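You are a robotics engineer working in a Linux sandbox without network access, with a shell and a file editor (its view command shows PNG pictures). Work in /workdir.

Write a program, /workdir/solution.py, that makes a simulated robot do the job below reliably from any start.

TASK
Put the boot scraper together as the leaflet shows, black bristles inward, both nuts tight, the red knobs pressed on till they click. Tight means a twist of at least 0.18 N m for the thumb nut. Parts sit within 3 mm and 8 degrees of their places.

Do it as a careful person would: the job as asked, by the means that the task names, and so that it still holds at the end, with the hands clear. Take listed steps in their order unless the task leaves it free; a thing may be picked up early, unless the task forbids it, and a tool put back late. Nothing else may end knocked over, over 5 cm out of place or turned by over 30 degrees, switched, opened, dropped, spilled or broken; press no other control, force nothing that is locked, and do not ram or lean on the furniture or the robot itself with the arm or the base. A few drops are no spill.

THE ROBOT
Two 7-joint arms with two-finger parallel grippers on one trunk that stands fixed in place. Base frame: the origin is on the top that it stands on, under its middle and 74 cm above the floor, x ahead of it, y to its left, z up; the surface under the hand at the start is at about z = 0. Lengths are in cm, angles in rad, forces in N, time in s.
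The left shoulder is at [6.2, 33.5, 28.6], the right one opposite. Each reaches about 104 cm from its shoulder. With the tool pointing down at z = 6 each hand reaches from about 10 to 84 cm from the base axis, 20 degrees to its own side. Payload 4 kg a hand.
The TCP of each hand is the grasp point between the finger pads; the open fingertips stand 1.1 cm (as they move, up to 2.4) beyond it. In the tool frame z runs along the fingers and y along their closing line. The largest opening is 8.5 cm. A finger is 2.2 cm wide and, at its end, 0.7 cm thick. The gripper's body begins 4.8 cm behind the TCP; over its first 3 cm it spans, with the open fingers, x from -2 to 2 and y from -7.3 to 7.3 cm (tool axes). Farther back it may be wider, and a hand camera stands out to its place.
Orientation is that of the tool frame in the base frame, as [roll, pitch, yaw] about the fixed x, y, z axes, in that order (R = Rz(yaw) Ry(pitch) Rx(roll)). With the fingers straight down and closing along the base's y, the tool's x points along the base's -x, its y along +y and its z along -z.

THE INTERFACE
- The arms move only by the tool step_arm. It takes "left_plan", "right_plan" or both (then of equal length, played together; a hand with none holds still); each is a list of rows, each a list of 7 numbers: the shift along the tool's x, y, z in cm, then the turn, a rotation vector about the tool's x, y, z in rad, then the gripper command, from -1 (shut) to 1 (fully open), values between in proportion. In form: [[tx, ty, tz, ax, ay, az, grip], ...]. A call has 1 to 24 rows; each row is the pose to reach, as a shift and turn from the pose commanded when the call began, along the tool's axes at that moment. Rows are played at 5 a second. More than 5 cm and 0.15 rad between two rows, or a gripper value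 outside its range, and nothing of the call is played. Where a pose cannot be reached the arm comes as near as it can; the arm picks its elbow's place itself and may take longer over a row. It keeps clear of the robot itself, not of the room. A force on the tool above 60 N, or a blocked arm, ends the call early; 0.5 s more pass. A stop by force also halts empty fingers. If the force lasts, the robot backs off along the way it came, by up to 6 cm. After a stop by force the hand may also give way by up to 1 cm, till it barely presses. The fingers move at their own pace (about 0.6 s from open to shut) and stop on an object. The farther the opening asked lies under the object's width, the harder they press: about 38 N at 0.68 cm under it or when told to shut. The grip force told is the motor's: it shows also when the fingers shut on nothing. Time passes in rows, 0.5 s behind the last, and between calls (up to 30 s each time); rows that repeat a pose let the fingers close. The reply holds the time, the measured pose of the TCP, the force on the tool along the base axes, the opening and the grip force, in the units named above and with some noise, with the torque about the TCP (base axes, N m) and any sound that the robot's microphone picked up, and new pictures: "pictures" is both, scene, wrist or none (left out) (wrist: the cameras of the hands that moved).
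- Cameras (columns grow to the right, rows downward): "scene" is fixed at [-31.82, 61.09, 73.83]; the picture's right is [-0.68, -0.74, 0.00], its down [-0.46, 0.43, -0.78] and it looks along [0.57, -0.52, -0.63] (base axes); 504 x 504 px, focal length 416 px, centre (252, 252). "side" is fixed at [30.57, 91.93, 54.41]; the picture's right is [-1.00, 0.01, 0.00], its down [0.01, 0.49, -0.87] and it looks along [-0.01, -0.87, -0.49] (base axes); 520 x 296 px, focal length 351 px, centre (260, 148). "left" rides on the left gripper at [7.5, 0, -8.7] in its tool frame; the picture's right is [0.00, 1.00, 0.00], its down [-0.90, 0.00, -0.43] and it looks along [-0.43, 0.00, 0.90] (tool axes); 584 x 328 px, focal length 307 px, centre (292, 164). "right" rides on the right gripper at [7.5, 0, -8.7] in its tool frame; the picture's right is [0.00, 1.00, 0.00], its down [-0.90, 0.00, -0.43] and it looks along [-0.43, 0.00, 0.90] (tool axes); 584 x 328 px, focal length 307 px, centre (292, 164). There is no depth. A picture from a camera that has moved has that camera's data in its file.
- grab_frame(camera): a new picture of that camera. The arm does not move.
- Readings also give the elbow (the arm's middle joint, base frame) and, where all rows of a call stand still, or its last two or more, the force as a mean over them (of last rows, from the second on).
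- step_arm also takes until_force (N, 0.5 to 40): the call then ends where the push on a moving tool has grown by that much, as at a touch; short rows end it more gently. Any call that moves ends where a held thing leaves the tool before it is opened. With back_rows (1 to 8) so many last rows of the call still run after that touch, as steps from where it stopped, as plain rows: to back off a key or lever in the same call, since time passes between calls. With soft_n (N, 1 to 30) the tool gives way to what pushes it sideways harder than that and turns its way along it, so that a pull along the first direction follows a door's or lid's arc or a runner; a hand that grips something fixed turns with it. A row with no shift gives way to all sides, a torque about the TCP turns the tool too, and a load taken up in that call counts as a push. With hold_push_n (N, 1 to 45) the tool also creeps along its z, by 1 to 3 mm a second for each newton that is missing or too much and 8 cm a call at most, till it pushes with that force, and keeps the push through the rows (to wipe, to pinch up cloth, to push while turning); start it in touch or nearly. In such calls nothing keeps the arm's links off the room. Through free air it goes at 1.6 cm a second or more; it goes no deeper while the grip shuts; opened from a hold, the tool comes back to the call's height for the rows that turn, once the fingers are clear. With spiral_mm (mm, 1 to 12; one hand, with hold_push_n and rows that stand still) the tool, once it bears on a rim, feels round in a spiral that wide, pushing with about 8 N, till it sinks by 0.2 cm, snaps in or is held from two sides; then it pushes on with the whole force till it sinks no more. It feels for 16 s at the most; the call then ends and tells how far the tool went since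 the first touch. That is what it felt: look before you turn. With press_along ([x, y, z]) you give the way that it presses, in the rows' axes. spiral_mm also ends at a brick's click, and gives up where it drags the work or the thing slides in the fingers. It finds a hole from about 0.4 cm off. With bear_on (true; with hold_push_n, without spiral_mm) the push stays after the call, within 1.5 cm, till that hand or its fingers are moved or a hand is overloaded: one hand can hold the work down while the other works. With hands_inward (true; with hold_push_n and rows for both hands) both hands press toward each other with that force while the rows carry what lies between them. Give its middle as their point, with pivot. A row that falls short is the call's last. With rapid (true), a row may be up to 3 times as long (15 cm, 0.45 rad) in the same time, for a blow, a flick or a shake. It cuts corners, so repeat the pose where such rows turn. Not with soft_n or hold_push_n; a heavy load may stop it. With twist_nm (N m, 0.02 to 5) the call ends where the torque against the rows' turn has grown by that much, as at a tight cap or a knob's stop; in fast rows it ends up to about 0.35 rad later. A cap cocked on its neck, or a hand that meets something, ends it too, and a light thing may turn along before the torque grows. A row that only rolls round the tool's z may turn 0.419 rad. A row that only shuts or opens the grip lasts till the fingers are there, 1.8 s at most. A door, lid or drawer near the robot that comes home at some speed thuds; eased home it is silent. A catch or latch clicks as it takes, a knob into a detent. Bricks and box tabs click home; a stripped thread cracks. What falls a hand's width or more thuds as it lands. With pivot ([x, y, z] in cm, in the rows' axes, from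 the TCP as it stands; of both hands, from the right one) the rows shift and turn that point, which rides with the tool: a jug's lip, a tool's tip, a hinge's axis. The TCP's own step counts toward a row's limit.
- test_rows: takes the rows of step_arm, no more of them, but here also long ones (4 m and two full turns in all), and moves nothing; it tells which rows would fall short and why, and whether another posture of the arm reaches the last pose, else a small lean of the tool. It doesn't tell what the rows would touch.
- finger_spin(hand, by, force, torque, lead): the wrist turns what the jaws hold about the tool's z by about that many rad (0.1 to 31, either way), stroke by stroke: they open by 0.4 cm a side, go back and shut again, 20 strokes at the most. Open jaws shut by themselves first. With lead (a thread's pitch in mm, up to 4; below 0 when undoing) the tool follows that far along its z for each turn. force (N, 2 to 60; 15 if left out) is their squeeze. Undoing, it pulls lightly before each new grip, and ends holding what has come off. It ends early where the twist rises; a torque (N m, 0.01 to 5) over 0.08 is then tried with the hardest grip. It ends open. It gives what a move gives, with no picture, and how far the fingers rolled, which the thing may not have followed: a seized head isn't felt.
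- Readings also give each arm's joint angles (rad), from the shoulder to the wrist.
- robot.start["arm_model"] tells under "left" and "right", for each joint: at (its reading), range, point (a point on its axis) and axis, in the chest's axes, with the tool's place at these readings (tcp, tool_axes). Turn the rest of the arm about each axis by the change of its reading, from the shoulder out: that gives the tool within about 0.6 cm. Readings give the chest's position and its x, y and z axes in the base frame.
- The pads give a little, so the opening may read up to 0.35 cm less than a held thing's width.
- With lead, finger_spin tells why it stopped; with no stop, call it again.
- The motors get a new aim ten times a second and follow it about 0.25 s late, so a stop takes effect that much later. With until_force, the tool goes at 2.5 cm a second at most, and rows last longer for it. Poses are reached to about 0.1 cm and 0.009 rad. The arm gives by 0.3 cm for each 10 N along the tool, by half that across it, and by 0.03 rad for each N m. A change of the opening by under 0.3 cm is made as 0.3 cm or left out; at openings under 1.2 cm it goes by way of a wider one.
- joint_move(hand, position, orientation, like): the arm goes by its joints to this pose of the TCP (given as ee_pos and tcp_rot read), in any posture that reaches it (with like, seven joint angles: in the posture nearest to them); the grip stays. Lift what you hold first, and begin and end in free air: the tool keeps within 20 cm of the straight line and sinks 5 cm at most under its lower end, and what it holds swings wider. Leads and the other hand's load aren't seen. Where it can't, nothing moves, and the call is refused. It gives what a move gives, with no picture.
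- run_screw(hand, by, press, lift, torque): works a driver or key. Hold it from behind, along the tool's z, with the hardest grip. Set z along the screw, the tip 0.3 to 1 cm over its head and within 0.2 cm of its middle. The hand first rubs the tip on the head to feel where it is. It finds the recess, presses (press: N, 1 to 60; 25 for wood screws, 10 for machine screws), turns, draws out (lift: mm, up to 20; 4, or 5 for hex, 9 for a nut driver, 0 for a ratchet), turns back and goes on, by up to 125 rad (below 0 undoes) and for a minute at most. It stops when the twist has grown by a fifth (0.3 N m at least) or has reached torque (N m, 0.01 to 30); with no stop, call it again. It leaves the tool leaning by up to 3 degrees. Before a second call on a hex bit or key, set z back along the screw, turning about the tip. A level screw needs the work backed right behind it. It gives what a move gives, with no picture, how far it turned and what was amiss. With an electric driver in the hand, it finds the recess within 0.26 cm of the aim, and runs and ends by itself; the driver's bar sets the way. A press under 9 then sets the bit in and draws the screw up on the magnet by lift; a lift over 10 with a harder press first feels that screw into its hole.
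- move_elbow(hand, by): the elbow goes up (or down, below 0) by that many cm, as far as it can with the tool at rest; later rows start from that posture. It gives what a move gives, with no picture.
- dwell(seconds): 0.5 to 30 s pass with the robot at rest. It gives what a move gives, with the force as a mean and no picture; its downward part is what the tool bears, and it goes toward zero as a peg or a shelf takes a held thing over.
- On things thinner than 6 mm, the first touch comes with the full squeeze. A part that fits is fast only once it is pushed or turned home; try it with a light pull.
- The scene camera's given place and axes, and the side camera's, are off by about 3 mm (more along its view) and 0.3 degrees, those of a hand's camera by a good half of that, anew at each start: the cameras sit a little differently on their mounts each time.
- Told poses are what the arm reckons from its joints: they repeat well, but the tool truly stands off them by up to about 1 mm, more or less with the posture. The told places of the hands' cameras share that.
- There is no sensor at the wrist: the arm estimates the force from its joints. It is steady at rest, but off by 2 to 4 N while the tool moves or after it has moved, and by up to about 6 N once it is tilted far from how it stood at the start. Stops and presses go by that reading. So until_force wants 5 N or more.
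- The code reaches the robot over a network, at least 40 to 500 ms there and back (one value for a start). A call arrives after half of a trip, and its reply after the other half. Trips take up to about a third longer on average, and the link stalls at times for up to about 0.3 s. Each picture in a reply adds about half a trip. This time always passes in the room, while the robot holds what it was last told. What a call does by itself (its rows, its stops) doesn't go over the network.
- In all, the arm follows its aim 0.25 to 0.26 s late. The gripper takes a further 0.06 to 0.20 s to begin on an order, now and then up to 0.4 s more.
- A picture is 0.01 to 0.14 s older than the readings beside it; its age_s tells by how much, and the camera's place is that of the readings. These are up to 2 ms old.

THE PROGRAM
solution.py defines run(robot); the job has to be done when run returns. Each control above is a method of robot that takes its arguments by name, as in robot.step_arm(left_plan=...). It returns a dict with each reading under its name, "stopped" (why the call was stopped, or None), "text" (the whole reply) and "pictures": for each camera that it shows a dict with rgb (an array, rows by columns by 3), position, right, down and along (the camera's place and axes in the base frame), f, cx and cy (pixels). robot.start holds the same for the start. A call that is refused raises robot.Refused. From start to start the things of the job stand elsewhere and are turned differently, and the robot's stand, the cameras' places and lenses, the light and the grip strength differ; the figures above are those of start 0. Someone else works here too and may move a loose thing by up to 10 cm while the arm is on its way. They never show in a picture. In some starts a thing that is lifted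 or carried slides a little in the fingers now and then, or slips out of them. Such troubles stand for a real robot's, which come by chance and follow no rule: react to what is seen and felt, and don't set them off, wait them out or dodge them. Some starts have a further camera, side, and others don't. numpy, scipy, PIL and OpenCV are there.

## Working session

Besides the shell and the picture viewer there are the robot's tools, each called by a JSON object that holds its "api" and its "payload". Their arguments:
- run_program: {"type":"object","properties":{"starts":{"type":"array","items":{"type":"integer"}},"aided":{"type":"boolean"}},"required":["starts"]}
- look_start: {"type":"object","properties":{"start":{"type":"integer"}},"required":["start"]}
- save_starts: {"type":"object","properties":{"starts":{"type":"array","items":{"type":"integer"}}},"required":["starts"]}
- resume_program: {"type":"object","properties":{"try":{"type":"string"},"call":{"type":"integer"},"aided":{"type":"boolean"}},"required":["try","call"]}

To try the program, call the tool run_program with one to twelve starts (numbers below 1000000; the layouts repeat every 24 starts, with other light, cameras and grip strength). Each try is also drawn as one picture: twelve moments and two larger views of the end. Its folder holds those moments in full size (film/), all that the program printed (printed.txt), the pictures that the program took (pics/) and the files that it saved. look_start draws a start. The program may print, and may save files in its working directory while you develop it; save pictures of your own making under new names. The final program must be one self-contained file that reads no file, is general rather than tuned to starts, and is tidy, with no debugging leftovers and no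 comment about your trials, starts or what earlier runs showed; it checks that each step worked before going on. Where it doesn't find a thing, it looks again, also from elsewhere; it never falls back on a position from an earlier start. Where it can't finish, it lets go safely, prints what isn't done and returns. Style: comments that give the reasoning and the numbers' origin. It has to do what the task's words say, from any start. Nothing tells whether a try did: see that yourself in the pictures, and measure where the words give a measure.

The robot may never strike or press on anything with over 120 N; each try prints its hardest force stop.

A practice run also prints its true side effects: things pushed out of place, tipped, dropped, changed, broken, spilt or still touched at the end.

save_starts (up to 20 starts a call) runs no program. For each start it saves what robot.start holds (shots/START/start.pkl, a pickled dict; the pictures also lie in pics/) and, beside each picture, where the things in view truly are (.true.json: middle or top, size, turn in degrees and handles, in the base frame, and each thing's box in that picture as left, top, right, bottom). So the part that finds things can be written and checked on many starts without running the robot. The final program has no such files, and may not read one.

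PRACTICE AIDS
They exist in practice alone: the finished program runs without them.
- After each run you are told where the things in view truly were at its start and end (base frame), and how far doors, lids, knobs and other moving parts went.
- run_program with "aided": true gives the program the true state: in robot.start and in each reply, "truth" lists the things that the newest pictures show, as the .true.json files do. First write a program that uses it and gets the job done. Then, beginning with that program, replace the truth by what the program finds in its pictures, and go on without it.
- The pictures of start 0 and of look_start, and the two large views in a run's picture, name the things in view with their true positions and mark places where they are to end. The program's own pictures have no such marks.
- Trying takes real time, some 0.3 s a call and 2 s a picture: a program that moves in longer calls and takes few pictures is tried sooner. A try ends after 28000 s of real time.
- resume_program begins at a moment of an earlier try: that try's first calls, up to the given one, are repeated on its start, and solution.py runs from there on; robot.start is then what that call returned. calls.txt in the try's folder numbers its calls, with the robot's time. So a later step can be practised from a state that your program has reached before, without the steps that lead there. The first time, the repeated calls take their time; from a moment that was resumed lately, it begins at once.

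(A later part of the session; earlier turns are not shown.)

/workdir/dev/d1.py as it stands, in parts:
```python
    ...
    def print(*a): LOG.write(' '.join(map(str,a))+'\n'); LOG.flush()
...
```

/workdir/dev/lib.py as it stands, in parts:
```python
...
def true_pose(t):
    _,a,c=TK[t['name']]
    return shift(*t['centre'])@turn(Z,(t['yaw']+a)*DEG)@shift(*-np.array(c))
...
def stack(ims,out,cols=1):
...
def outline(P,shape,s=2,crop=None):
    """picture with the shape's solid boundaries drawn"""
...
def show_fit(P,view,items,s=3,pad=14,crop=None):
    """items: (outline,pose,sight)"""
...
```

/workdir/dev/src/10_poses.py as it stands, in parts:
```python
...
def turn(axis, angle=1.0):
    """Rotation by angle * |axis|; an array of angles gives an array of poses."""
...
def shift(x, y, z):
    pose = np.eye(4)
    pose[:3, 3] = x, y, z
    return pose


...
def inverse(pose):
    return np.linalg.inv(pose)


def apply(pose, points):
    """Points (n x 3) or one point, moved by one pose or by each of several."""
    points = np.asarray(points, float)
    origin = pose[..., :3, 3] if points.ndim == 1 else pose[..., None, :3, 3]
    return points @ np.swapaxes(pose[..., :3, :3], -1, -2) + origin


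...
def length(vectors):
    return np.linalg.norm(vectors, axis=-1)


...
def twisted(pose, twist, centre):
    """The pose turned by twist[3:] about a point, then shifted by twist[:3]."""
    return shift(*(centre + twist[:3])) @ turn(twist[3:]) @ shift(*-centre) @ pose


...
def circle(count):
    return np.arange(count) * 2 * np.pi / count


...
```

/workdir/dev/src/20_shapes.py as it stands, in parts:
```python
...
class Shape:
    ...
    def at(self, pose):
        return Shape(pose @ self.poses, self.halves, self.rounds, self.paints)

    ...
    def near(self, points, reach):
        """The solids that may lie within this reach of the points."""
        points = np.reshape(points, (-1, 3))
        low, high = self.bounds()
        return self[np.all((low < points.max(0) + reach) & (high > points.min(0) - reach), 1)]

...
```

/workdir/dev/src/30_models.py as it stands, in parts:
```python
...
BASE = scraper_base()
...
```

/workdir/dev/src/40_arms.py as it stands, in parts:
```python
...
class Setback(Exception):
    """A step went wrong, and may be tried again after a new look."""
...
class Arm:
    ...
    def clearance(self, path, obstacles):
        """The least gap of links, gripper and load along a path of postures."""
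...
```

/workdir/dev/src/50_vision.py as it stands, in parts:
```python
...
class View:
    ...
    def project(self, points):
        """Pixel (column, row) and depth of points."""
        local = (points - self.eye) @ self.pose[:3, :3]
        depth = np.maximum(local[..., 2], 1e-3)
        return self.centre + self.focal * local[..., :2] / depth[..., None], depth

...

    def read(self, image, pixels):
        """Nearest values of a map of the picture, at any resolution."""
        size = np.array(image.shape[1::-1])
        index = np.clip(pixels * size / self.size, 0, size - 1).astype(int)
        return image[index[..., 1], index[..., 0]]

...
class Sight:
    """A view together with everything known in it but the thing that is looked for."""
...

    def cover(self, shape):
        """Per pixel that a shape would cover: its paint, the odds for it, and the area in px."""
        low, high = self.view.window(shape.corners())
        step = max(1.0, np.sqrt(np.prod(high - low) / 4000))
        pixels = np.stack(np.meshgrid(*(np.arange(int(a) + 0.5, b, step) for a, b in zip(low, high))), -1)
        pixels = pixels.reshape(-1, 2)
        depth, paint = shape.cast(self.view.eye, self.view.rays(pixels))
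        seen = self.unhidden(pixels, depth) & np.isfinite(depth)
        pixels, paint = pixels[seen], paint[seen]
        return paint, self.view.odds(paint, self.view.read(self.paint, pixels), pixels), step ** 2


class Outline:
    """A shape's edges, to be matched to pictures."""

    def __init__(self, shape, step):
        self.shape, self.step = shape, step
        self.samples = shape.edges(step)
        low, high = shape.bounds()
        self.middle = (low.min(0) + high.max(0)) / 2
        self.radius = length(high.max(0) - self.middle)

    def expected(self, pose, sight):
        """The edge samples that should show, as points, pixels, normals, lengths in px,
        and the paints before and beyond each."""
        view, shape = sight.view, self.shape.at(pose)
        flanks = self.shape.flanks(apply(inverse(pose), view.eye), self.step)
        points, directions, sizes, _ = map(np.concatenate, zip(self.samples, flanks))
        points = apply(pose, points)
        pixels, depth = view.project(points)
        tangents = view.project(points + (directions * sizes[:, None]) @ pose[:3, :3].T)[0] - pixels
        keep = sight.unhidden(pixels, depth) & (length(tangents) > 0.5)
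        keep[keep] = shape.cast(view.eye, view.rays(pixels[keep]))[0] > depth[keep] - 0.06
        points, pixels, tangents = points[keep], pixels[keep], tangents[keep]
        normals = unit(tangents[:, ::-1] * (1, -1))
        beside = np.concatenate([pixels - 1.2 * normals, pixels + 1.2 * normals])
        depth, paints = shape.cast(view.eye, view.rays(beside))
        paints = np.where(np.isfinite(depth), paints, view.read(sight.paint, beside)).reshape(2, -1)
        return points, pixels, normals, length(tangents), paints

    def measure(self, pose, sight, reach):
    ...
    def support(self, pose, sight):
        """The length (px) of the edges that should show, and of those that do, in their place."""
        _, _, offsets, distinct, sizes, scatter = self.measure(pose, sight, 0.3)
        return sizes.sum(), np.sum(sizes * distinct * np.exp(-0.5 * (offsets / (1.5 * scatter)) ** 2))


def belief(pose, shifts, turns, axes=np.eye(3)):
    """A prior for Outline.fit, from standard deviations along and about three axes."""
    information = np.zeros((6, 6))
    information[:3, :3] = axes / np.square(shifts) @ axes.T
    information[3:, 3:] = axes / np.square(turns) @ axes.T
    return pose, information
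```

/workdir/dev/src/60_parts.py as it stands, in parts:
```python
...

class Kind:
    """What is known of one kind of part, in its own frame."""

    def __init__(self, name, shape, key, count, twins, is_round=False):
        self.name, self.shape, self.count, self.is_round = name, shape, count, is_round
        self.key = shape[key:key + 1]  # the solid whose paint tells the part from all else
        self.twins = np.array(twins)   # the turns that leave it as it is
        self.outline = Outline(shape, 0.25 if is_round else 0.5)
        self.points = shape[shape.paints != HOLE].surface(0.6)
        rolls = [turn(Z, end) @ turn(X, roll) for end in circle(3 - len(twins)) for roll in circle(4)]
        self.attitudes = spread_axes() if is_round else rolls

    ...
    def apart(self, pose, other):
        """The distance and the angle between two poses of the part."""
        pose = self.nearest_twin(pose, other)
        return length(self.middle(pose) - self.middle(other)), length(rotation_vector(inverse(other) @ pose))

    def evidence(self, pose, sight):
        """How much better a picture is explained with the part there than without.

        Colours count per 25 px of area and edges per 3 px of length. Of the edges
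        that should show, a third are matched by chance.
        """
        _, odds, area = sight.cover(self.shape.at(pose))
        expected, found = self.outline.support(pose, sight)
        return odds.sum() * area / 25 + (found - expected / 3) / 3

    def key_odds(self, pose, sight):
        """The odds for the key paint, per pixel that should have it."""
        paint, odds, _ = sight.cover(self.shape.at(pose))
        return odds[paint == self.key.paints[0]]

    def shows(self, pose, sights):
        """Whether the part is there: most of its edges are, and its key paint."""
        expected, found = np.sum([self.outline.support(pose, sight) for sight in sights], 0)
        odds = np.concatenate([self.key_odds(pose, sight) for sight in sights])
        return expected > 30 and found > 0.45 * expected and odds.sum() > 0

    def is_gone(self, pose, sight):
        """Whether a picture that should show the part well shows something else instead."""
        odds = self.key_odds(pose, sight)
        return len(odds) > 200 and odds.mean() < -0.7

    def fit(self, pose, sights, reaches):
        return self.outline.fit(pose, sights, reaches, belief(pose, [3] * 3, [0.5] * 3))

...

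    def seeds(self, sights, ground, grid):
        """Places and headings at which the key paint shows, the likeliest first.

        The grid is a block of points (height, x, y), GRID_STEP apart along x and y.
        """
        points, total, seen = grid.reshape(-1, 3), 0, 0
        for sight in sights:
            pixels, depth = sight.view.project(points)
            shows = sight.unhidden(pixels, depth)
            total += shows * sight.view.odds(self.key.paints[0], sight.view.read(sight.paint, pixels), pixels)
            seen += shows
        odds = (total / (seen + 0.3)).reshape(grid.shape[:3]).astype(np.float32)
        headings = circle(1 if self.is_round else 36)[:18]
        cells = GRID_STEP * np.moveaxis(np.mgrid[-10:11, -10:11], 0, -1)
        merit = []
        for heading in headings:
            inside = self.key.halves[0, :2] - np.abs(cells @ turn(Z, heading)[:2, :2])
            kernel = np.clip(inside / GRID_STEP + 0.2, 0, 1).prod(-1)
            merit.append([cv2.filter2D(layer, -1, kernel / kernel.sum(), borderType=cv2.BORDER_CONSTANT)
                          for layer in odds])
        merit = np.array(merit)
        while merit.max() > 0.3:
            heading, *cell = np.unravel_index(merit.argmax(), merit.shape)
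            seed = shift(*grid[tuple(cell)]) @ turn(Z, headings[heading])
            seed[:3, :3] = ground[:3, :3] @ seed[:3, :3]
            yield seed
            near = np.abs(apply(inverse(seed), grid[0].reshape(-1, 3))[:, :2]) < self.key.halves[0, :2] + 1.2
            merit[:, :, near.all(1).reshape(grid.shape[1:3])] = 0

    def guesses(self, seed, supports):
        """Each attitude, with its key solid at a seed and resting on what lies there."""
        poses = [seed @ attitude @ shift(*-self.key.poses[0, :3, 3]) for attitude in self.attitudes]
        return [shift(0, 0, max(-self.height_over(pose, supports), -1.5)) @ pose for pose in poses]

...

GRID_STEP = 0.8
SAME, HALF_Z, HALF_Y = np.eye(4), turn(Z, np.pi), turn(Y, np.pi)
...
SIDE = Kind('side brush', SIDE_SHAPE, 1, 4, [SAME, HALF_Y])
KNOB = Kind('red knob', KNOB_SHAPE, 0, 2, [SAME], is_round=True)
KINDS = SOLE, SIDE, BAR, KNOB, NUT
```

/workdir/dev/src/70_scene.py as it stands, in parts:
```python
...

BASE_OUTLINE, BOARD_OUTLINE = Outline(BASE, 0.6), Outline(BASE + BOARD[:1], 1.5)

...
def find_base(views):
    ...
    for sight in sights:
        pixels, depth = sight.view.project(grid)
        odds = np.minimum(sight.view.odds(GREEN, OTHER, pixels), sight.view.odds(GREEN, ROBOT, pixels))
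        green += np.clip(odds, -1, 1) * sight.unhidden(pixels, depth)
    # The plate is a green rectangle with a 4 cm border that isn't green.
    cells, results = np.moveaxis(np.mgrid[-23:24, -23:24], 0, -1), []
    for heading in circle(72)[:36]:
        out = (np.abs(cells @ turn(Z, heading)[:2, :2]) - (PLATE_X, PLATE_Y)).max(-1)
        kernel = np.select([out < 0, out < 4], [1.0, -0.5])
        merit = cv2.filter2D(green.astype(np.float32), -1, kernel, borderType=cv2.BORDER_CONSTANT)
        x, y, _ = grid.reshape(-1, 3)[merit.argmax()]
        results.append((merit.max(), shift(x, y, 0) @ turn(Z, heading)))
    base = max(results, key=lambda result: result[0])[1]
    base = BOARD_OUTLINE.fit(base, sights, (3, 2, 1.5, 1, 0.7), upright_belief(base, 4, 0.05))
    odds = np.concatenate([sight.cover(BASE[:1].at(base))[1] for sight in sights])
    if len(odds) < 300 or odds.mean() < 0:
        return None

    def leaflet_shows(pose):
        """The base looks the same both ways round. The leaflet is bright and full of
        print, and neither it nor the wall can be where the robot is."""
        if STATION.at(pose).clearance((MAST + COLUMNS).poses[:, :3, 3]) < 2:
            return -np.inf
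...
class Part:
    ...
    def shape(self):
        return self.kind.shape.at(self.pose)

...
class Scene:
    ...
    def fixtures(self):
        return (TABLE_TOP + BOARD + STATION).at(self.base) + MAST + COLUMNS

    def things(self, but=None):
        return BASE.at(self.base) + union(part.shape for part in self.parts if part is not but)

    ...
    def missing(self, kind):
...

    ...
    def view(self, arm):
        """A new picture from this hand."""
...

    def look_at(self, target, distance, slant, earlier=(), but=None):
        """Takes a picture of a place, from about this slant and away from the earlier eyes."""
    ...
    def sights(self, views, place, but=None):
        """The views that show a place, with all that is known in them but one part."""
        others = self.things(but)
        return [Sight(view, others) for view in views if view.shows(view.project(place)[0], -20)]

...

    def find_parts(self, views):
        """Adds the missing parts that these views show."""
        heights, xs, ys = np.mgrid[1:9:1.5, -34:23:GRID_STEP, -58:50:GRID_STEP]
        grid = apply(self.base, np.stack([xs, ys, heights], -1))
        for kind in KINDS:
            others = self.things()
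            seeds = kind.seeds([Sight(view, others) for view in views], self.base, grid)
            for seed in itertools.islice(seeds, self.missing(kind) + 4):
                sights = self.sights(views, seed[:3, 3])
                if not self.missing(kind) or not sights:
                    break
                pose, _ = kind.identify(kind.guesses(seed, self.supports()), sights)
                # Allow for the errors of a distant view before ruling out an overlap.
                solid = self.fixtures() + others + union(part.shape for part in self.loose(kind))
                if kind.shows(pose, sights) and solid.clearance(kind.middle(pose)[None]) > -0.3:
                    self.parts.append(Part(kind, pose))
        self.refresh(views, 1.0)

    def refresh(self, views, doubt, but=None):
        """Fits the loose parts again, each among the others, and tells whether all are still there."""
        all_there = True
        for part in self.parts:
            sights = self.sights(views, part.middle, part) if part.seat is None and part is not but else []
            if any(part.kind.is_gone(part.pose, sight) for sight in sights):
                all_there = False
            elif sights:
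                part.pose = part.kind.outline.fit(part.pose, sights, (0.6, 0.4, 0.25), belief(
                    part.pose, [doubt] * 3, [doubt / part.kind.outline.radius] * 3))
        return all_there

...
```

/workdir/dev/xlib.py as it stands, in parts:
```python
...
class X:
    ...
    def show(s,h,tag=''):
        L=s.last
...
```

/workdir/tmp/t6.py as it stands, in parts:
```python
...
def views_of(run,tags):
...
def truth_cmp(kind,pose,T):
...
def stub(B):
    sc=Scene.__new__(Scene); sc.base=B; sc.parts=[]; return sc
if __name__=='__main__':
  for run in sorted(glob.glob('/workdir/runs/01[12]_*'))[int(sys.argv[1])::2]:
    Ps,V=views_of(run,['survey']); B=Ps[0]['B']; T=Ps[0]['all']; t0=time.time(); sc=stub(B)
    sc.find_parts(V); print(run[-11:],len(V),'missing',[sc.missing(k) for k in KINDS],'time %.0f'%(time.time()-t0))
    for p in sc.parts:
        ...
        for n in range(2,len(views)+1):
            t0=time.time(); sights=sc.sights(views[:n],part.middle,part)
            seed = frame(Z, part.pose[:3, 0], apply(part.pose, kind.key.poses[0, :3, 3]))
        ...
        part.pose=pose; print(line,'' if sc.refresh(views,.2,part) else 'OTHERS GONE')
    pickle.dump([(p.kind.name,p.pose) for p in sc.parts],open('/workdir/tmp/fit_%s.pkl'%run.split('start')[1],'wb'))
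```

View /workdir/tmp/a.png

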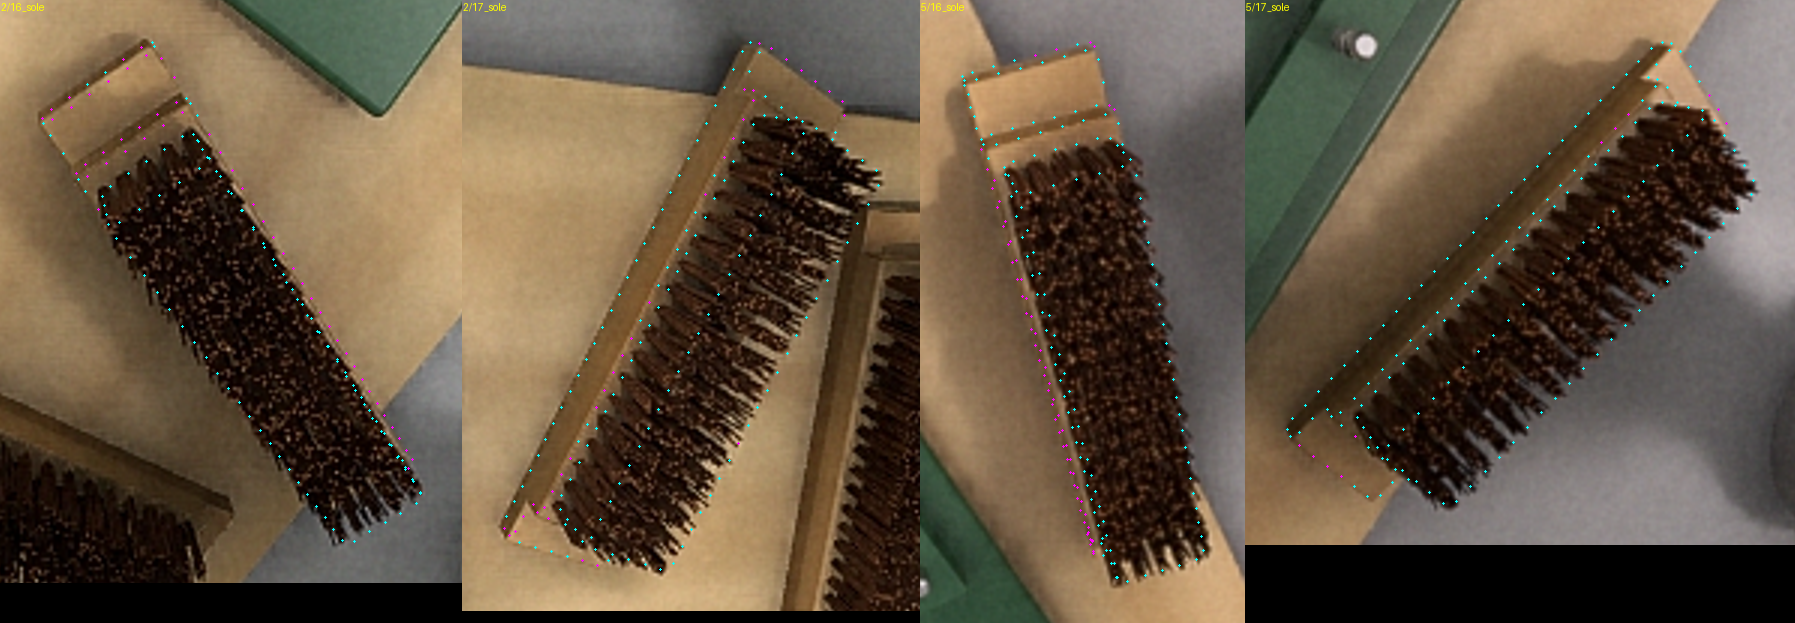

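```bash
cd /workdir && python3 - <<'E'
p='/workdir/dev/src/60_parts.py'; s=open(p).read()
a=s.index("    def shows(self"); b=s.index("    def is_gone")
s=s[:a]+'''    def match(self, pose, sights):
        """The share of the part's edges that show; nothing, unless its key paint shows too."""
        expected, found = np.sum([self.outline.support(pose, sight) for sight in sights], 0)
        odds = np.concatenate([self.key_odds(pose, sight) for sight in sights])
        return found / (expected + 20) if odds.sum() > 0 else 0.0

'''+s[b:]
a=s.index("    def fit(self"); b=s.index("    def seeds")
s=s[:a]+'''    def rested(self, pose, supports):
        """The pose raised or lowered by the gap between the part and what is next to it."""
        return shift(0, 0, -supports.clearance(apply(pose, self.points))) @ pose

    def fit(self, pose, sights, supports, reaches, tilt=0.5):
        """Fits a part at rest, which touches its support and tilts by about so much more."""
        for reach in reaches:
            prior = belief(self.rested(pose, supports), (3, 3, 0.03 + reach / 8), (tilt, tilt, 0.5))
            pose = self.outline.fit(pose, sights, [reach], prior)
        return pose

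    def identify(self, seed, sights, supports):
        """The pose near a seed that the pictures bear out best, and its lead in evidence
        over the best pose that lies another way up."""
        def ranked(poses):
            return sorted(((sum(self.evidence(p, s) for s in sights), p) for p in poses), key=lambda r: -r[0])

        supports = supports.near(seed[:3, 3], 14)
        guesses = [self.rested(self.rested(seed @ attitude @ shift(*-self.key.poses[0, :3, 3]), supports), supports)
                   for attitude in self.attitudes]
        if self.is_round:
            results = ranked(self.fit(pose, sights, supports, (0.8, 0.5, 0.3)) for pose in guesses)
            guesses = []
            for _, pose in results:
                if all(self.apart(pose, other)[1] > 0.3 for other in guesses):
                    guesses.append(pose)
            results = ranked(self.fit(pose, sights, supports, (0.4, 0.3, 0.2, 0.15)) for pose in guesses[:5])
        else:
            # Held level, the fit can't be led astray by bristles. Then it is freed, from
            # there and from the tilts of a part that hangs over the board's edge.
            results = ranked(self.fit(pose, sights, supports, (1.5, 1.0, 0.6, 0.4), 0.001) for pose in guesses)
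            level, middle = results[0][1], self.middle(results[0][1])
            tilted = [self.rested(twisted(level, np.r_[0, 0, 0, apply(turn(Z, a), level[:3, 0]) * 0.2], middle),
                                  supports) for a in circle(4)]
            results += ranked([self.fit(level, sights, supports, (0.3, 0.2, 0.15))] + [
                self.fit(pose, sights, supports, (0.9, 0.6, 0.4, 0.3, 0.2, 0.15)) for pose in tilted])
        evidence, best = max(results, key=lambda result: result[0])
        rivals = [e for e, pose in results if self.apart(pose, best)[1] > 0.6]
        return best, evidence - max(rivals + [0])

'''+s[b:]
a=s.index("    def guesses("); b=s.index("GRID_STEP = ")
s=s[:a].rstrip()+"\n\n\n"+s[b:]
s=s.replace('''            inside = self.key.halves[0, :2] - np.abs(cells @ turn(Z, heading)[:2, :2])
            kernel = np.clip(inside / GRID_STEP + 0.2, 0, 1).prod(-1)
            merit.append([cv2.filter2D(layer, -1, kernel / kernel.sum(), borderType=cv2.BORDER_CONSTANT)
                          for layer in odds])
''','''            inside = self.key.halves[0, :2] - np.abs(cells @ turn(Z, heading)[:2, :2])
            kernel, border = np.clip(inside / GRID_STEP + 0.2, 0, 1).prod(-1), np.abs(inside.min(-1) + 2.2) < 0.8
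            # A part's paint ends at its border, unlike that of the floor or of a shadow.
            merit.append([mean_over(layer, kernel) - np.maximum(mean_over(layer, border), 0) for layer in odds])
''').replace("np.mgrid[-10:11, -10:11]","np.mgrid[-13:14, -13:14]")
s=s.replace('''class Kind:''','''def mean_over(image, weights):
    """The weighted mean of each cell's surroundings."""
    return cv2.filter2D(image.astype(np.float32), -1, weights / np.abs(weights).sum(), borderType=cv2.BORDER_CONSTANT)


class Kind:''').replace(".reshape(grid.shape[:3]).astype(np.float32)",".reshape(grid.shape[:3])")
open(p,'w').write(s)
p='/workdir/dev/src/70_scene.py'; s=open(p).read()
s=s.replace("""        kernel = np.select([out < 0, out < 4], [1.0, -0.5])
        merit = cv2.filter2D(green.astype(np.float32), -1, kernel, borderType=cv2.BORDER_CONSTANT)
""","""        merit = mean_over(green, np.select([out < 0, out < 4], [1.0, -0.5]))
""")
a=s.index("    def find_parts"); b=s.index("    def refresh")
s=s[:a]+'''    def candidates(self, kind, views, area, count, but=None):
        """What looks like this kind of part in an area (x and y spans in the scraper's frame):
        match, pose and lead of each, the best first."""
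        heights, xs, ys = np.mgrid[1:9:1.5, slice(*area[0], GRID_STEP), slice(*area[1], GRID_STEP)]
        grid, others = apply(self.base, np.stack([xs, ys, heights], -1)), self.things(but)
        sights, found = [Sight(view, others) for view in views], []
        for seed in itertools.islice(kind.seeds(sights, self.base, grid), count):
            showing = [sight for sight in sights if sight.view.faces(seed[:3, 3])]
            if showing:
                pose, lead = kind.identify(seed, showing, self.supports(but))
                found.append((kind.match(pose, showing), pose, lead))
        return sorted((entry for entry in found if entry[0] > 0.42), key=lambda entry: -entry[0])

    def find_parts(self, views):
        """Adds the missing parts that these views show."""
        for kind in KINDS:
            if self.missing(kind):
                for _, pose, _ in self.candidates(kind, views, ((-34, 23), (-58, 50)), self.missing(kind) + 3):
                    is_apart = (self.fixtures() + self.things()).clearance(kind.middle(pose)[None]) > -0.2
                    if is_apart and self.missing(kind):
                        self.parts.append(Part(kind, pose))

'''+s[b:]
s=s.replace("if view.shows(view.project(place)[0], -20)]","if view.faces(place)]")
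a=s.index("    def refresh")
s=s[:a]+'''    def refresh(self, views, but=None):
        """Fits the loose parts again in these views, and tells whether all are still there."""
        for part in self.parts:
            sights = self.sights(views, part.middle, part) if part.seat is None and part is not but else []
            if any(part.kind.is_gone(part.pose, sight) for sight in sights):
                return False
            if sights:
                pose = part.kind.fit(part.pose, sights, self.supports(part), (0.4, 0.25), 0.03)
                if part.kind.match(pose, sights) > 0.6:
                    part.pose = pose
        return True

    def identify(self, part, views):
        """Finds a part again within 4 cm of its place; tells the lead of the way it lies."""
        x, y, _ = apply(inverse(self.base), part.middle)
        reach = part.kind.outline.radius + 4
        for _, pose, lead in self.candidates(part.kind, views, ((x - reach, x + reach), (y - reach, y + reach)), 2, part):
            if (part.kind.apart(pose, part.pose)[0] < 4
                    and not any(part.kind.is_gone(pose, s) for s in self.sights(views, part.middle, part))):
                part.pose = pose
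                return lead
        raise Setback("a %s isn't where it was" % part.kind.name)

    def examine(self, part):
        """Looks at a part closely, from two or more sides, till it is clear how it lies."""
        views = []
        while len(views) < 2 or (self.identify(part, views) < 15 and len(views) < 5):
            views.append(self.look_at(part.middle, 21 if part.kind.is_round else 25, 0.5, views, part))
        if not self.refresh(views, part):
            raise Setback('something has been moved')
'''
open(p,'w').write(s)
p='/workdir/dev/src/50_vision.py'; s=open(p).read()
s=s.replace('''    def read(self, image, pixels):''','''    def faces(self, place):
        """Whether a thing at this place would be in the picture, at least in part."""
        return self.shows(self.project(place)[0], -20)

    def read(self, image, pixels):''')
open(p,'w').write(s)
p='/workdir/tmp/t6.py'; s=open(p).read()
a=s.index("            t0=time.time(); sights="); b=s.index("    pickle.dump")
s=s[:a]+'''            try: lead=sc.identify(part,views[:n])
            except Setback: line+=' | LOST'; continue
            d,tilt,tt=truth_cmp(kind,part.pose,T); m=kind.match(part.pose,sc.sights(views[:n],part.middle,part))
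            bad=length(d)>.22 or abs(tilt-tt)>3.5 or m<.5
            if bad: line+=' | %s %.0f/%d lead %.0f r %.2f'%(d.round(2),tilt,tt,lead,m)
        ok=sc.refresh(views,part)
        if '|' in line or not ok: print(line,'' if ok else 'OTHERS GONE')
'''+s[b:]
open(p,'w').write(s)
E
python3 tmp/t6.py 0 > tmp/o1 2>&1 & python3 tmp/t6.py 1 > tmp/o2 2>&1; wait; cat tmp/o1 tmp/o2
```

```text
/011_start0 5 missing [0, 0, 0, 0, 0] time 9
   * sole br 2 [-0.48 -0.14  0.06] 0/0
/011_start2 5 missing [0, 0, 0, 0, 0] time 10
   * side br 3 [ 0.17 -0.05  0.3 ] 6/0
   * thumb n 1 [0.34 0.09 0.43] 29/25
     sole br | [ 0.09 -0.01 -0.23] 0/0 lead 906 r 0.82 
/012_start1 5 missing [0, 0, 0, 0, 0] time 9
   * sole br 3 [-0.2  -0.27  0.47] 7/0
   * side br 3 [-4.6   0.94  0.44] 5/0
     side br OTHERS GONE
012_start18 5 missing [0, 0, 0, 0, 0] time 9
   * sole br 3 [-0.67  0.07  0.04] 0/0
     clamp b | [-0.16 -0.04 -0.15] 0/0 lead 141 r 0.79 
012_start23 5 missing [0, 0, 0, 0, 0] time 10
   * red kno 2 [ 0.32 -0.07  0.  ] 141/41
/012_start6 5 missing [0, 0, 0, 0, 0] time 10
   * side br 1 [-12.95 -15.39   0.21] 71/0
   * side br 1 [-18.6  -15.36   0.38] 71/0
011_start14 4 missing [0, 0, 0, 0, 0] time 12
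   * sole br 3 [-0.47  0.24  0.24] 4/0
   * side br 3 [ 8.35 54.86  2.12] 80/0
   * side br 1 [-0.76  0.15  0.59] 6/12
   * side br 1 [ 3.65 -3.82  1.7 ] 64/12
   * clamp b 3 [  6.33 -22.94  -0.32] 156/0
   * red kno 2 [0.41 0.76 0.34] 22/0
   * thumb n 3 [ 0.09 -0.2   0.05] 177/0
     thumb n OTHERS GONE
     side br | LOST 
     sole br OTHERS GONE
011_start22 4 missing [0, 0, 0, 0, 2] time 8
   * side br 1 [ 0.14 -6.08  0.08] 1/0
   * side br 2 [14.34 17.47 -0.04] 85/0
   * side br 2 [16.11 32.31  0.02] 85/0
   * red kno 1 [0.81 0.28 0.74] 91/87
012_start14 5 missing [0, 1, 0, 0, 0] time 11
   * sole br 4 [-0.47  0.22  0.24] 3/0
   * side br 1 [-16.85 -17.99   0.53] 72/0
     sole br | [ 0.06 -0.09  0.16] 4/8 lead 901 r 0.70 
012_start22 5 missing [0, 1, 0, 0, 0] time 8
   * thumb n 1 [0.33 0.22 0.72] 138/90
/012_start5 5 missing [0, 1, 0, 0, 0] time 10
   * sole br 4 [-0.64  0.02  0.15] 1/0
     sole br | [-0.08  0.12 -0.24] 2/0 lead 947 r 0.75 
/012_start7 5 missing [0, 0, 0, 0, 0] time 9
     sole br | [ 0.05 -0.04  0.18] 11/17 lead 546 r 0.63 
```

```bash
cd /workdir && cat > tmp/t7.py <<'E'
import sys,time; sys.path.insert(0,'/workdir/tmp')
from t6 import *
ims=[]
for run in ('012_start6','012_start5','012_start1'):
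    Ps,V=views_of('/workdir/runs/'+run,['survey']); sc=stub(Ps[0]['B'])
    sc.parts=[Part(SOLE,true_pose(t)) for t in Ps[0]['all'] if t['name']=='sole brush']
    C=sc.candidates(SIDE,V,((-34,23),(-58,50)),7)
    for m,p,l in C: print(run,'%.2f'%m,round(l),apply(inverse(sc.base),p[:3,3]),truth_cmp(SIDE,p,Ps[0]['all'])[0])
    for P,v in list(zip(Ps,V))[3:]:
        ims.append(show_fit(P,v,[(SIDE.outline,p,Sight(v)) for _,p,_ in C],1,crop=(0,0,584,328)))
stack(ims,'/workdir/tmp/a.png',2)
E
python3 tmp/t7.py
```

```text
012_start6 0.85 241 [  2.369 -43.696   2.902] [0.01  0.092 0.019]
012_start6 0.78 497 [ -2.469 -23.488   2.848] [ 0.031  0.01  -0.05 ]
012_start6 0.61 479 [-11.822 -58.177   4.342] [-12.947 -15.395   0.213]
012_start6 0.53 423 [-17.525 -58.152   4.511] [-18.602 -15.365   0.385]
012_start6 0.43 312 [-28.746 -57.948   5.109] [-30.262 -15.161   1.017]
012_start5 0.94 127 [  3.038 -39.254   3.124] [ 0.243 -0.01   0.132]
012_start5 0.92 722 [  0.747 -23.363   2.88 ] [ 0.049  0.116 -0.007]
012_start5 0.88 426 [ 13.112 -30.223   2.871] [ 0.133  0.153 -0.029]
012_start1 0.90 410 [ -2.525 -37.489   2.929] [0.007 0.025 0.017]
012_start1 0.87 329 [ 19.595 -37.922   2.02 ] [ 0.026 -0.036 -0.059]
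012_start1 0.86 559 [  5.771 -39.902   2.891] [ 0.045  0.053 -0.013]
012_start1 0.54 132 [ -2.745 -32.528   3.345] [-4.601  0.943  0.436]
012_start1 0.45 186 [-17.307 -57.369   5.213] [-20.158  13.129   1.103]
012_start1 0.45 191 [ 16.121 -37.36    4.12 ] [0.829 2.806 2.822]
```

View /workdir/tmp/a.png

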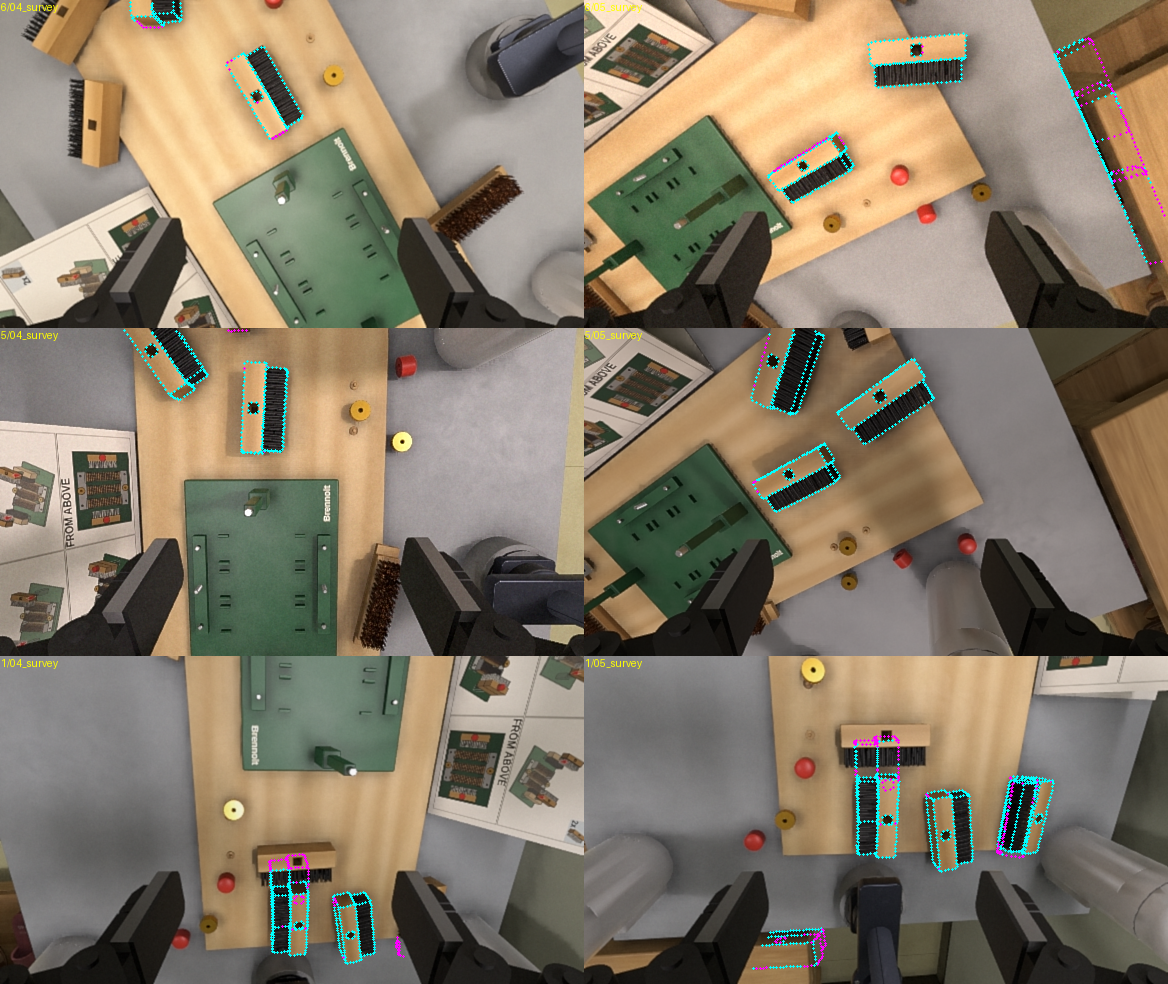

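```bash
cd /workdir && python3 - <<'E'
p='/workdir/dev/src/50_vision.py'; s=open(p).read()
s=s.replace('''    """A shape's edges, to be matched to pictures."""

    def __init__(self, shape, step):
        self.shape, self.step = shape, step
''','''    """A shape's edges, to be matched to pictures. Smooth solids show only against other paints."""

    def __init__(self, shape, step, smooth=()):
        self.shape, self.step, self.smooth = shape, step, smooth
''')
s=s.replace("points, directions, sizes, _ = map(","points, directions, sizes, solids = map(")
s=s.replace('''        return points, pixels, normals, length(tangents), paints
''','''        keep = (paints[0] != paints[1]) | ~np.isin(solids[keep], self.smooth)
        return points[keep], pixels[keep], normals[keep], length(tangents[keep]), paints[:, keep]
''')
open(p,'w').write(s)
p='/workdir/dev/src/60_parts.py'; s=open(p).read()
s=s.replace("twins, is_round=False):","twins, is_round=False, smooth=()):").replace("0.25 if is_round else 0.5)","0.25 if is_round else 0.5, smooth)")
s=s.replace("KNOB_SHAPE, 0, 2, [SAME], is_round=True)","KNOB_SHAPE, 0, 2, [SAME], is_round=True, smooth=[1])")
s=s.replace("while merit.max() > 0.3:","while merit.max() > 0.1:")
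open(p,'w').write(s)
p='/workdir/dev/src/70_scene.py'; s=open(p).read()
a=s.index("    def candidates"); b=s.index("    def refresh")
s=s[:a]+'''    def search(self, kind, views, area, ruled_out, but=None):
        """The pose and lead of the likeliest part of a kind in an area, given as x and y
        spans in the scraper's frame, or None. Seeds that came to nothing are noted."""
        heights, xs, ys = np.mgrid[1:9:1.5, slice(*area[0], GRID_STEP), slice(*area[1], GRID_STEP)]
        grid, others = apply(self.base, np.stack([xs, ys, heights], -1)), self.things(but)
        sights = [Sight(view, others) for view in views]
        for seed in itertools.islice(kind.seeds(sights, self.base, grid), 10):
            showing = [sight for sight in sights if sight.view.faces(seed[:3, 3])]
            if showing and not any(np.allclose(seed, other) for other in ruled_out):
                pose, lead = kind.identify(seed, showing, self.supports(but))
                is_apart = (self.fixtures() + others).clearance(kind.middle(pose)[None]) > -0.2
                if DEBUG: DEBUG(kind,pose,kind.match(pose, showing),is_apart)
                if is_apart and kind.match(pose, showing) > 0.6:
                    return pose, lead
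                ruled_out.append(seed)
        return None

    def find_parts(self, views, area):
        """Adds the missing parts that these views show."""
        for kind in KINDS:
            ruled_out = []
            while self.missing(kind) and (found := self.search(kind, views, area, ruled_out)):
                self.parts.append(Part(kind, found[0]))

'''+s[b:]
a=s.index("        for _, pose, lead in self.candidates"); b=s.index("    def examine")
s=s[:a]+'''        found = self.search(part.kind, views, ((x - reach, x + reach), (y - reach, y + reach)), [], part)
        if not found or any(part.kind.is_gone(found[0], s) for s in self.sights(views, part.middle, part)):
            raise Setback("a %s isn't where it was" % part.kind.name)
        part.pose = found[0]
        return found[1]

'''+s[b:]
s=s.replace("BASE_OUTLINE, BOARD_OUTLINE =","DEBUG=None\nBASE_OUTLINE, BOARD_OUTLINE =")
open(p,'w').write(s)
p='/workdir/tmp/t6.py'; s=open(p).read()
s=s.replace("sc.find_parts(V);","sc.find_parts(V,((-26,23),(-51,44)));")
s=s.replace("if __name__=='__main__':\n","""import lib
LOG=[]
def dbg(kind,pose,m,ap):
    d,tilt,tt=truth_cmp(kind,pose,T); LOG.append((kind.name[:6],bool(length(d)<1.2 and ap),round(m,2)))
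if __name__=='__main__':
  lib.DEBUG=dbg
""")
s+='''  for k in KINDS:
    for ok in(True,False): print(k.name,ok,sorted(float(m) for n,o,m in LOG if n==k.name[:6] and o==ok)[::1 if ok else -1][:8])
'''
open(p,'w').write(s)
E
python3 tmp/t6.py 0 > tmp/o1 2>&1 & python3 tmp/t6.py 1 > tmp/o2 2>&1; wait; cat tmp/o1 tmp/o2
```

```text
/011_start0 5 missing [0, 0, 0, 0, 0] time 8
   * sole br 2 [-0.47 -0.15  0.07] 0/0
     red kno | [ 0.02  0.01 -0.06] 4/0 lead 46 r 0.73 
/011_start2 5 missing [0, 0, 0, 0, 1] time 9
   * side br 3 [ 0.17 -0.05  0.3 ] 6/0
     side br OTHERS GONE
     sole br | [ 0.09 -0.01 -0.23] 0/0 lead 908 r 0.82 
/012_start1 5 missing [0, 0, 0, 0, 0] time 7
   * sole br 3 [-0.26 -0.24  0.41] 7/0
     side br OTHERS GONE
012_start18 5 missing [1, 0, 0, 0, 0] time 9
     clamp b | [-0.16 -0.04 -0.15] 0/0 lead 140 r 0.79 
012_start23 5 missing [0, 0, 0, 0, 0] time 9
/012_start6 5 missing [1, 0, 0, 0, 0] time 12
sole brush True [0.44, 0.57, 0.6, 0.68, 0.7, 0.73, 0.73, 0.73]
sole brush False [0.57, 0.54, 0.32, 0.3, 0.0, 0.0, 0.0, 0.0]
side brush True [0.76, 0.78, 0.79, 0.81, 0.82, 0.84, 0.84, 0.84]
side brush False [0.41, 0.36, 0.0]
clamp bar True [0.69, 0.7, 0.75, 0.75, 0.77, 0.79, 0.79, 0.79]
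clamp bar False []
red knob True [0.6, 0.61, 0.62, 0.65, 0.67, 0.69, 0.7, 0.72]
red knob False []
thumb nut True [0.66, 0.69, 0.69, 0.69, 0.7, 0.71, 0.71, 0.73]
thumb nut False [0.51, 0.0, 0.0]
011_start14 4 missing [1, 1, 0, 1, 2] time 18
   * side br 3 [ 8.44 55.29  1.37] 79/0
   * clamp b 2 [  6.4  -31.43  -0.5 ] 70/0
   * red kno 4 [ 0.04 -0.07  0.01] 4/180
     side br | LOST 
     sole br OTHERS GONE
011_start22 4 missing [0, 0, 0, 0, 2] time 8
   * side br 2 [28.35 24.57  0.06] 84/0
   * side br 2 [15.42 21.63 -0.03] 81/0
   * red kno 1 [0.74 0.38 1.07] 94/87
   * red kno 1 [0.3  0.38 0.47] 34/0
     sole br | [-0.42 -0.23  0.33] 2/6 lead 1018 r 0.69 
012_start14 5 missing [1, 0, 1, 1, 0] time 18
   * sole br 4 [-0.5   0.13 -0.  ] 1/0
   * side br 3 [ 8.32 54.85  2.05] 81/0
   * red kno 5 [ 0.07 -0.03  0.07] 6/180
   * thumb n 4 [-4.77 48.43  0.48] 92/0
     side br | LOST 
     sole br OTHERS GONE
012_start22 5 missing [0, 0, 0, 0, 0] time 7
/012_start5 5 missing [0, 0, 0, 0, 0] time 9
   * sole br 4 [-0.64  0.02  0.15] 1/0
     sole br | [-0.08  0.12 -0.24] 2/0 lead 944 r 0.75 
/012_start7 5 missing [0, 0, 0, 0, 0] time 8
sole brush True [0.51, 0.58, 0.59, 0.68, 0.68, 0.69, 0.73, 0.73]
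sole brush False [0.45, 0.41, 0.39, 0.36, 0.32, 0.24, 0.0, 0.0]
side brush True [0.79, 0.81, 0.81, 0.83, 0.83, 0.83, 0.85, 0.85]
side brush False [0.66, 0.66, 0.63, 0.61, 0.59, 0.49, 0.42, 0.36]
clamp bar True [0.72, 0.73, 0.76, 0.77, 0.77, 0.79, 0.79, 0.81]
clamp bar False [0.62, 0.56, 0.55, 0.55, 0.54, 0.52, 0.52, 0.51]
red knob True [0.53, 0.61, 0.65, 0.71, 0.73, 0.75, 0.75, 0.75]
red knob False [0.64, 0.57, 0.52, 0.0, 0.0, 0.0, 0.0]
thumb nut True [0.4, 0.47, 0.56, 0.6, 0.63, 0.66, 0.69, 0.73]
thumb nut False [0.64, 0.45, 0.42, 0.39, 0.39, 0.39, 0.39, 0.38]
```

```bash
cd /workdir && python3 - <<'E'
p='/workdir/dev/src/50_vision.py'; s=open(p).read()
s=s.replace('''    def cover(self, shape):
        """Per pixel that a shape would cover: its paint, the odds for it, and the area in px."""
''','''    def odds(self, paint, pixels):
        """The odds for a paint against the one that is expected there."""
        return self.view.odds(paint, self.view.read(self.paint, pixels), pixels)

    def key_odds(self, paint, pixels):
        """The same, but also against the paints of all other parts."""
        rivals = {WOOD, RED, BRASS, BLACK, BROWN} - {paint}
        return np.min([self.odds(paint, pixels)] + [self.view.odds(paint, r, pixels) + 0.5 for r in rivals], 0)

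    def cover(self, shape):
        """Pixels in which a shape would show, its paint in each, and the area that each stands for."""
''')
s=s.replace('''        pixels, paint = pixels[seen], paint[seen]
        return paint, self.view.odds(paint, self.view.read(self.paint, pixels), pixels), step ** 2''','''        return pixels[seen], paint[seen], step ** 2''')
open(p,'w').write(s)
p='/workdir/dev/src/60_parts.py'; s=open(p).read()
s=s.replace("_, odds, area = sight.cover(self.shape.at(pose))","pixels, paint, area = sight.cover(self.shape.at(pose))").replace("return odds.sum() * area / 25","return sight.odds(paint, pixels).sum() * area / 25")
s=s.replace('''        paint, odds, _ = sight.cover(self.shape.at(pose))
        return odds[paint == self.key.paints[0]]''','''        pixels, paint, _ = sight.cover(self.shape.at(pose))
        return sight.key_odds(self.paint, pixels[paint == self.paint])''')
s=s.replace("sight.view.odds(self.key.paints[0], sight.view.read(sight.paint, pixels), pixels)","sight.key_odds(self.paint, pixels)")
s=s.replace("        self.twins =","        self.paint = shape.paints[key]\n        self.twins =")
open(p,'w').write(s)
p='/workdir/dev/src/70_scene.py'; s=open(p).read()
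s=s.replace("np.concatenate([sight.cover(BASE[:1].at(base))[1] for sight in sights])","np.concatenate([sight.odds(GREEN, sight.cover(BASE[:1].at(base))[0]) for sight in sights])")
s=s.replace("DEBUG(kind,pose,kind.match(pose, showing),is_apart)","DEBUG(kind,pose,showing,is_apart)").replace("kind.match(pose, showing) > 0.6","kind.match(pose, showing) > 0.42")
s=s.replace("                return False\n","                if DEBUG: print('gone',part.kind.name,[(len(o),o.mean()) for o in [part.kind.key_odds(part.pose,s) for s in sights] if len(o)])\n                return False\n")
open(p,'w').write(s)
p='/workdir/tmp/t6.py'; s=open(p).read()
s=s.replace("def dbg(kind,pose,m,ap):\n","def dbg(kind,pose,S,ap):\n    e,f=np.sum([kind.outline.support(pose,s) for s in S],0); o=np.concatenate([kind.key_odds(pose,s) for s in S]+[[0]]); m=(float(round(f/(e+20),2)),float(round(o.mean(),1)))\n").replace("round(m,2)))","m))").replace("sorted(float(m) for","sorted(m for")
s=s.replace("[::1 if ok else -1][:8])","[::1 if ok else -1][:6],sorted((m for n,o,m in LOG if n==k.name[:6] and o==ok),key=lambda m:m[1])[::1 if ok else -1][:4])")
open(p,'w').write(s)
E
python3 tmp/t6.py 0 > tmp/o1 2>&1 & python3 tmp/t6.py 1 > tmp/o2 2>&1; wait; cat tmp/o1 tmp/o2
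```

```text
/011_start0 5 missing [0, 0, 0, 0, 0] time 9
     red kno | [ 0.02  0.01 -0.06] 4/0 lead 46 r 0.73 
/011_start2 5 missing [0, 0, 0, 0, 0] time 9
   * side br 3 [ 0.17 -0.05  0.3 ] 6/0
   * thumb n 1 [0.33 0.09 0.42] 29/25
gone side brush [(629, np.float32(-0.84445214))]
     side br OTHERS GONE
     sole br | [ 0.09 -0.01 -0.23] 0/0 lead 906 r 0.82 
/012_start1 5 missing [0, 0, 0, 0, 0] time 8
   * sole br 3 [-0.22 -0.26  0.45] 7/0
gone side brush [(294, np.float32(-2.264342))]
     side br OTHERS GONE
012_start18 5 missing [0, 0, 0, 0, 1] time 11
     clamp b | [-0.16 -0.04 -0.15] 0/0 lead 140 r 0.79 
012_start23 5 missing [0, 0, 0, 0, 0] time 9
/012_start6 5 missing [0, 0, 0, 0, 0] time 9
   * side br 2 [ 0.85  1.   -0.1 ] 11/13
   * side br 4 [ 5.55 31.25  0.47] 80/13
sole brush True [(0.64, 2.0), (0.67, 2.2), (0.68, 2.4), (0.69, 2.3), (0.73, 1.9), (0.76, 2.0)] [(0.79, 1.6), (0.79, 1.6), (0.77, 1.6), (0.85, 1.9)]
sole brush False [] []
side brush True [(0.76, 1.9), (0.78, 1.7), (0.79, 2.3), (0.81, 2.0), (0.82, 2.1), (0.84, 1.9)] [(0.78, 1.7), (0.86, 1.8), (0.89, 1.8), (0.85, 1.8)]
side brush False [(0.57, 0.2), (0.49, 0.1), (0.36, 0.1)] [(0.57, 0.2), (0.49, 0.1), (0.36, 0.1)]
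clamp bar True [(0.69, 2.7), (0.7, 2.5), (0.75, 1.9), (0.75, 2.4), (0.77, 2.5), (0.79, 1.7)] [(0.79, 1.7), (0.82, 1.8), (0.79, 1.9), (0.75, 1.9)]
clamp bar False [] []
red knob True [(0.6, 2.7), (0.61, 2.3), (0.62, 2.2), (0.65, 2.8), (0.67, 2.7), (0.69, 2.6)] [(0.62, 2.2), (0.61, 2.3), (0.79, 2.4), (0.77, 2.4)]
red knob False [] []
thumb nut True [(0.61, 1.6), (0.66, 1.1), (0.69, 0.7), (0.69, 1.7), (0.7, 2.0), (0.71, 1.0)] [(0.69, 0.7), (0.71, 1.0), (0.66, 1.1), (0.76, 1.3)]
thumb nut False [(0.32, -2.7), (0.31, -2.3), (0.31, -2.7), (0.27, -2.7), (0.23, -2.8), (0.23, -2.8)] [(0.31, -2.3), (0.32, -2.7), (0.27, -2.7), (0.31, -2.7)]
011_start14 4 missing [0, 2, 0, 0, 0] time 8
   * sole br 3 [-0.51  0.33 -0.07] 0/0
   * red kno 4 [ 0.04 -0.07  0.01] 4/180
   * red kno 2 [0.47 1.03 0.48] 66/0
   * thumb n 4 [0.17 0.33 0.48] 144/0
011_start22 4 missing [0, 1, 0, 0, 2] time 7
   * side br 2 [26.04 27.15 -0.13] 85/0
   * red kno 1 [0.74 0.38 1.07] 94/87
   * red kno 1 [0.3  0.38 0.47] 34/0
gone side brush [(336, np.float32(-1.0652244))]
     clamp b OTHERS GONE
012_start14 5 missing [0, 1, 0, 0, 0] time 9
   * sole br 4 [-0.5   0.13 -0.  ] 1/0
   * red kno 5 [ 0.07 -0.03  0.07] 6/180
   * thumb n 4 [0.17 0.23 0.26] 29/0
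     sole br | [ 0.07 -0.09  0.17] 4/8 lead 888 r 0.70 
012_start22 5 missing [0, 0, 0, 0, 0] time 7
/012_start5 5 missing [0, 0, 0, 0, 0] time 9
   * sole br 4 [-0.64  0.02  0.15] 1/0
     thumb n | LOST | LOST 
     sole br | [-0.08  0.13 -0.24] 2/0 lead 944 r 0.75 
/012_start7 5 missing [0, 0, 0, 0, 0] time 8
sole brush True [(0.58, 2.1), (0.68, 2.1), (0.69, 2.1), (0.69, 2.1), (0.7, 1.9), (0.73, 2.2)] [(0.77, 1.3), (0.75, 1.4), (0.84, 1.7), (0.76, 1.7)]
sole brush False [] []
side brush True [(0.79, 2.3), (0.81, 1.4), (0.81, 2.3), (0.83, 2.0), (0.83, 2.4), (0.84, 2.6)] [(0.88, 0.8), (0.81, 1.4), (0.92, 1.9), (0.86, 1.9)]
side brush False [(0.61, 0.1), (0.6, -0.4), (0.48, -1.6), (0.42, 0.8), (0.4, -2.0), (0.19, -2.7)] [(0.42, 0.8), (0.61, 0.1), (0.6, -0.4), (0.48, -1.6)]
clamp bar True [(0.72, 2.6), (0.73, 2.7), (0.74, 2.5), (0.76, 2.1), (0.77, 2.5), (0.77, 2.6)] [(0.81, 1.7), (0.83, 1.9), (0.79, 2.1), (0.76, 2.1)]
clamp bar False [] []
red knob True [(0.53, 2.5), (0.61, 2.5), (0.65, 2.6), (0.71, 2.6), (0.73, 2.6), (0.75, 2.6)] [(0.82, 2.4), (0.61, 2.5), (0.53, 2.5), (0.83, 2.5)]
red knob False [(0.64, 2.1), (0.52, 2.3)] [(0.52, 2.3), (0.64, 2.1)]
thumb nut True [(0.4, 1.9), (0.47, 1.7), (0.56, 1.2), (0.6, 0.2), (0.63, 1.9), (0.66, 0.8)] [(0.6, 0.2), (0.82, 0.5), (0.66, 0.8), (0.78, 1.1)]
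thumb nut False [(0.34, -2.7), (0.3, -2.6)] [(0.3, -2.6), (0.34, -2.7)]
```

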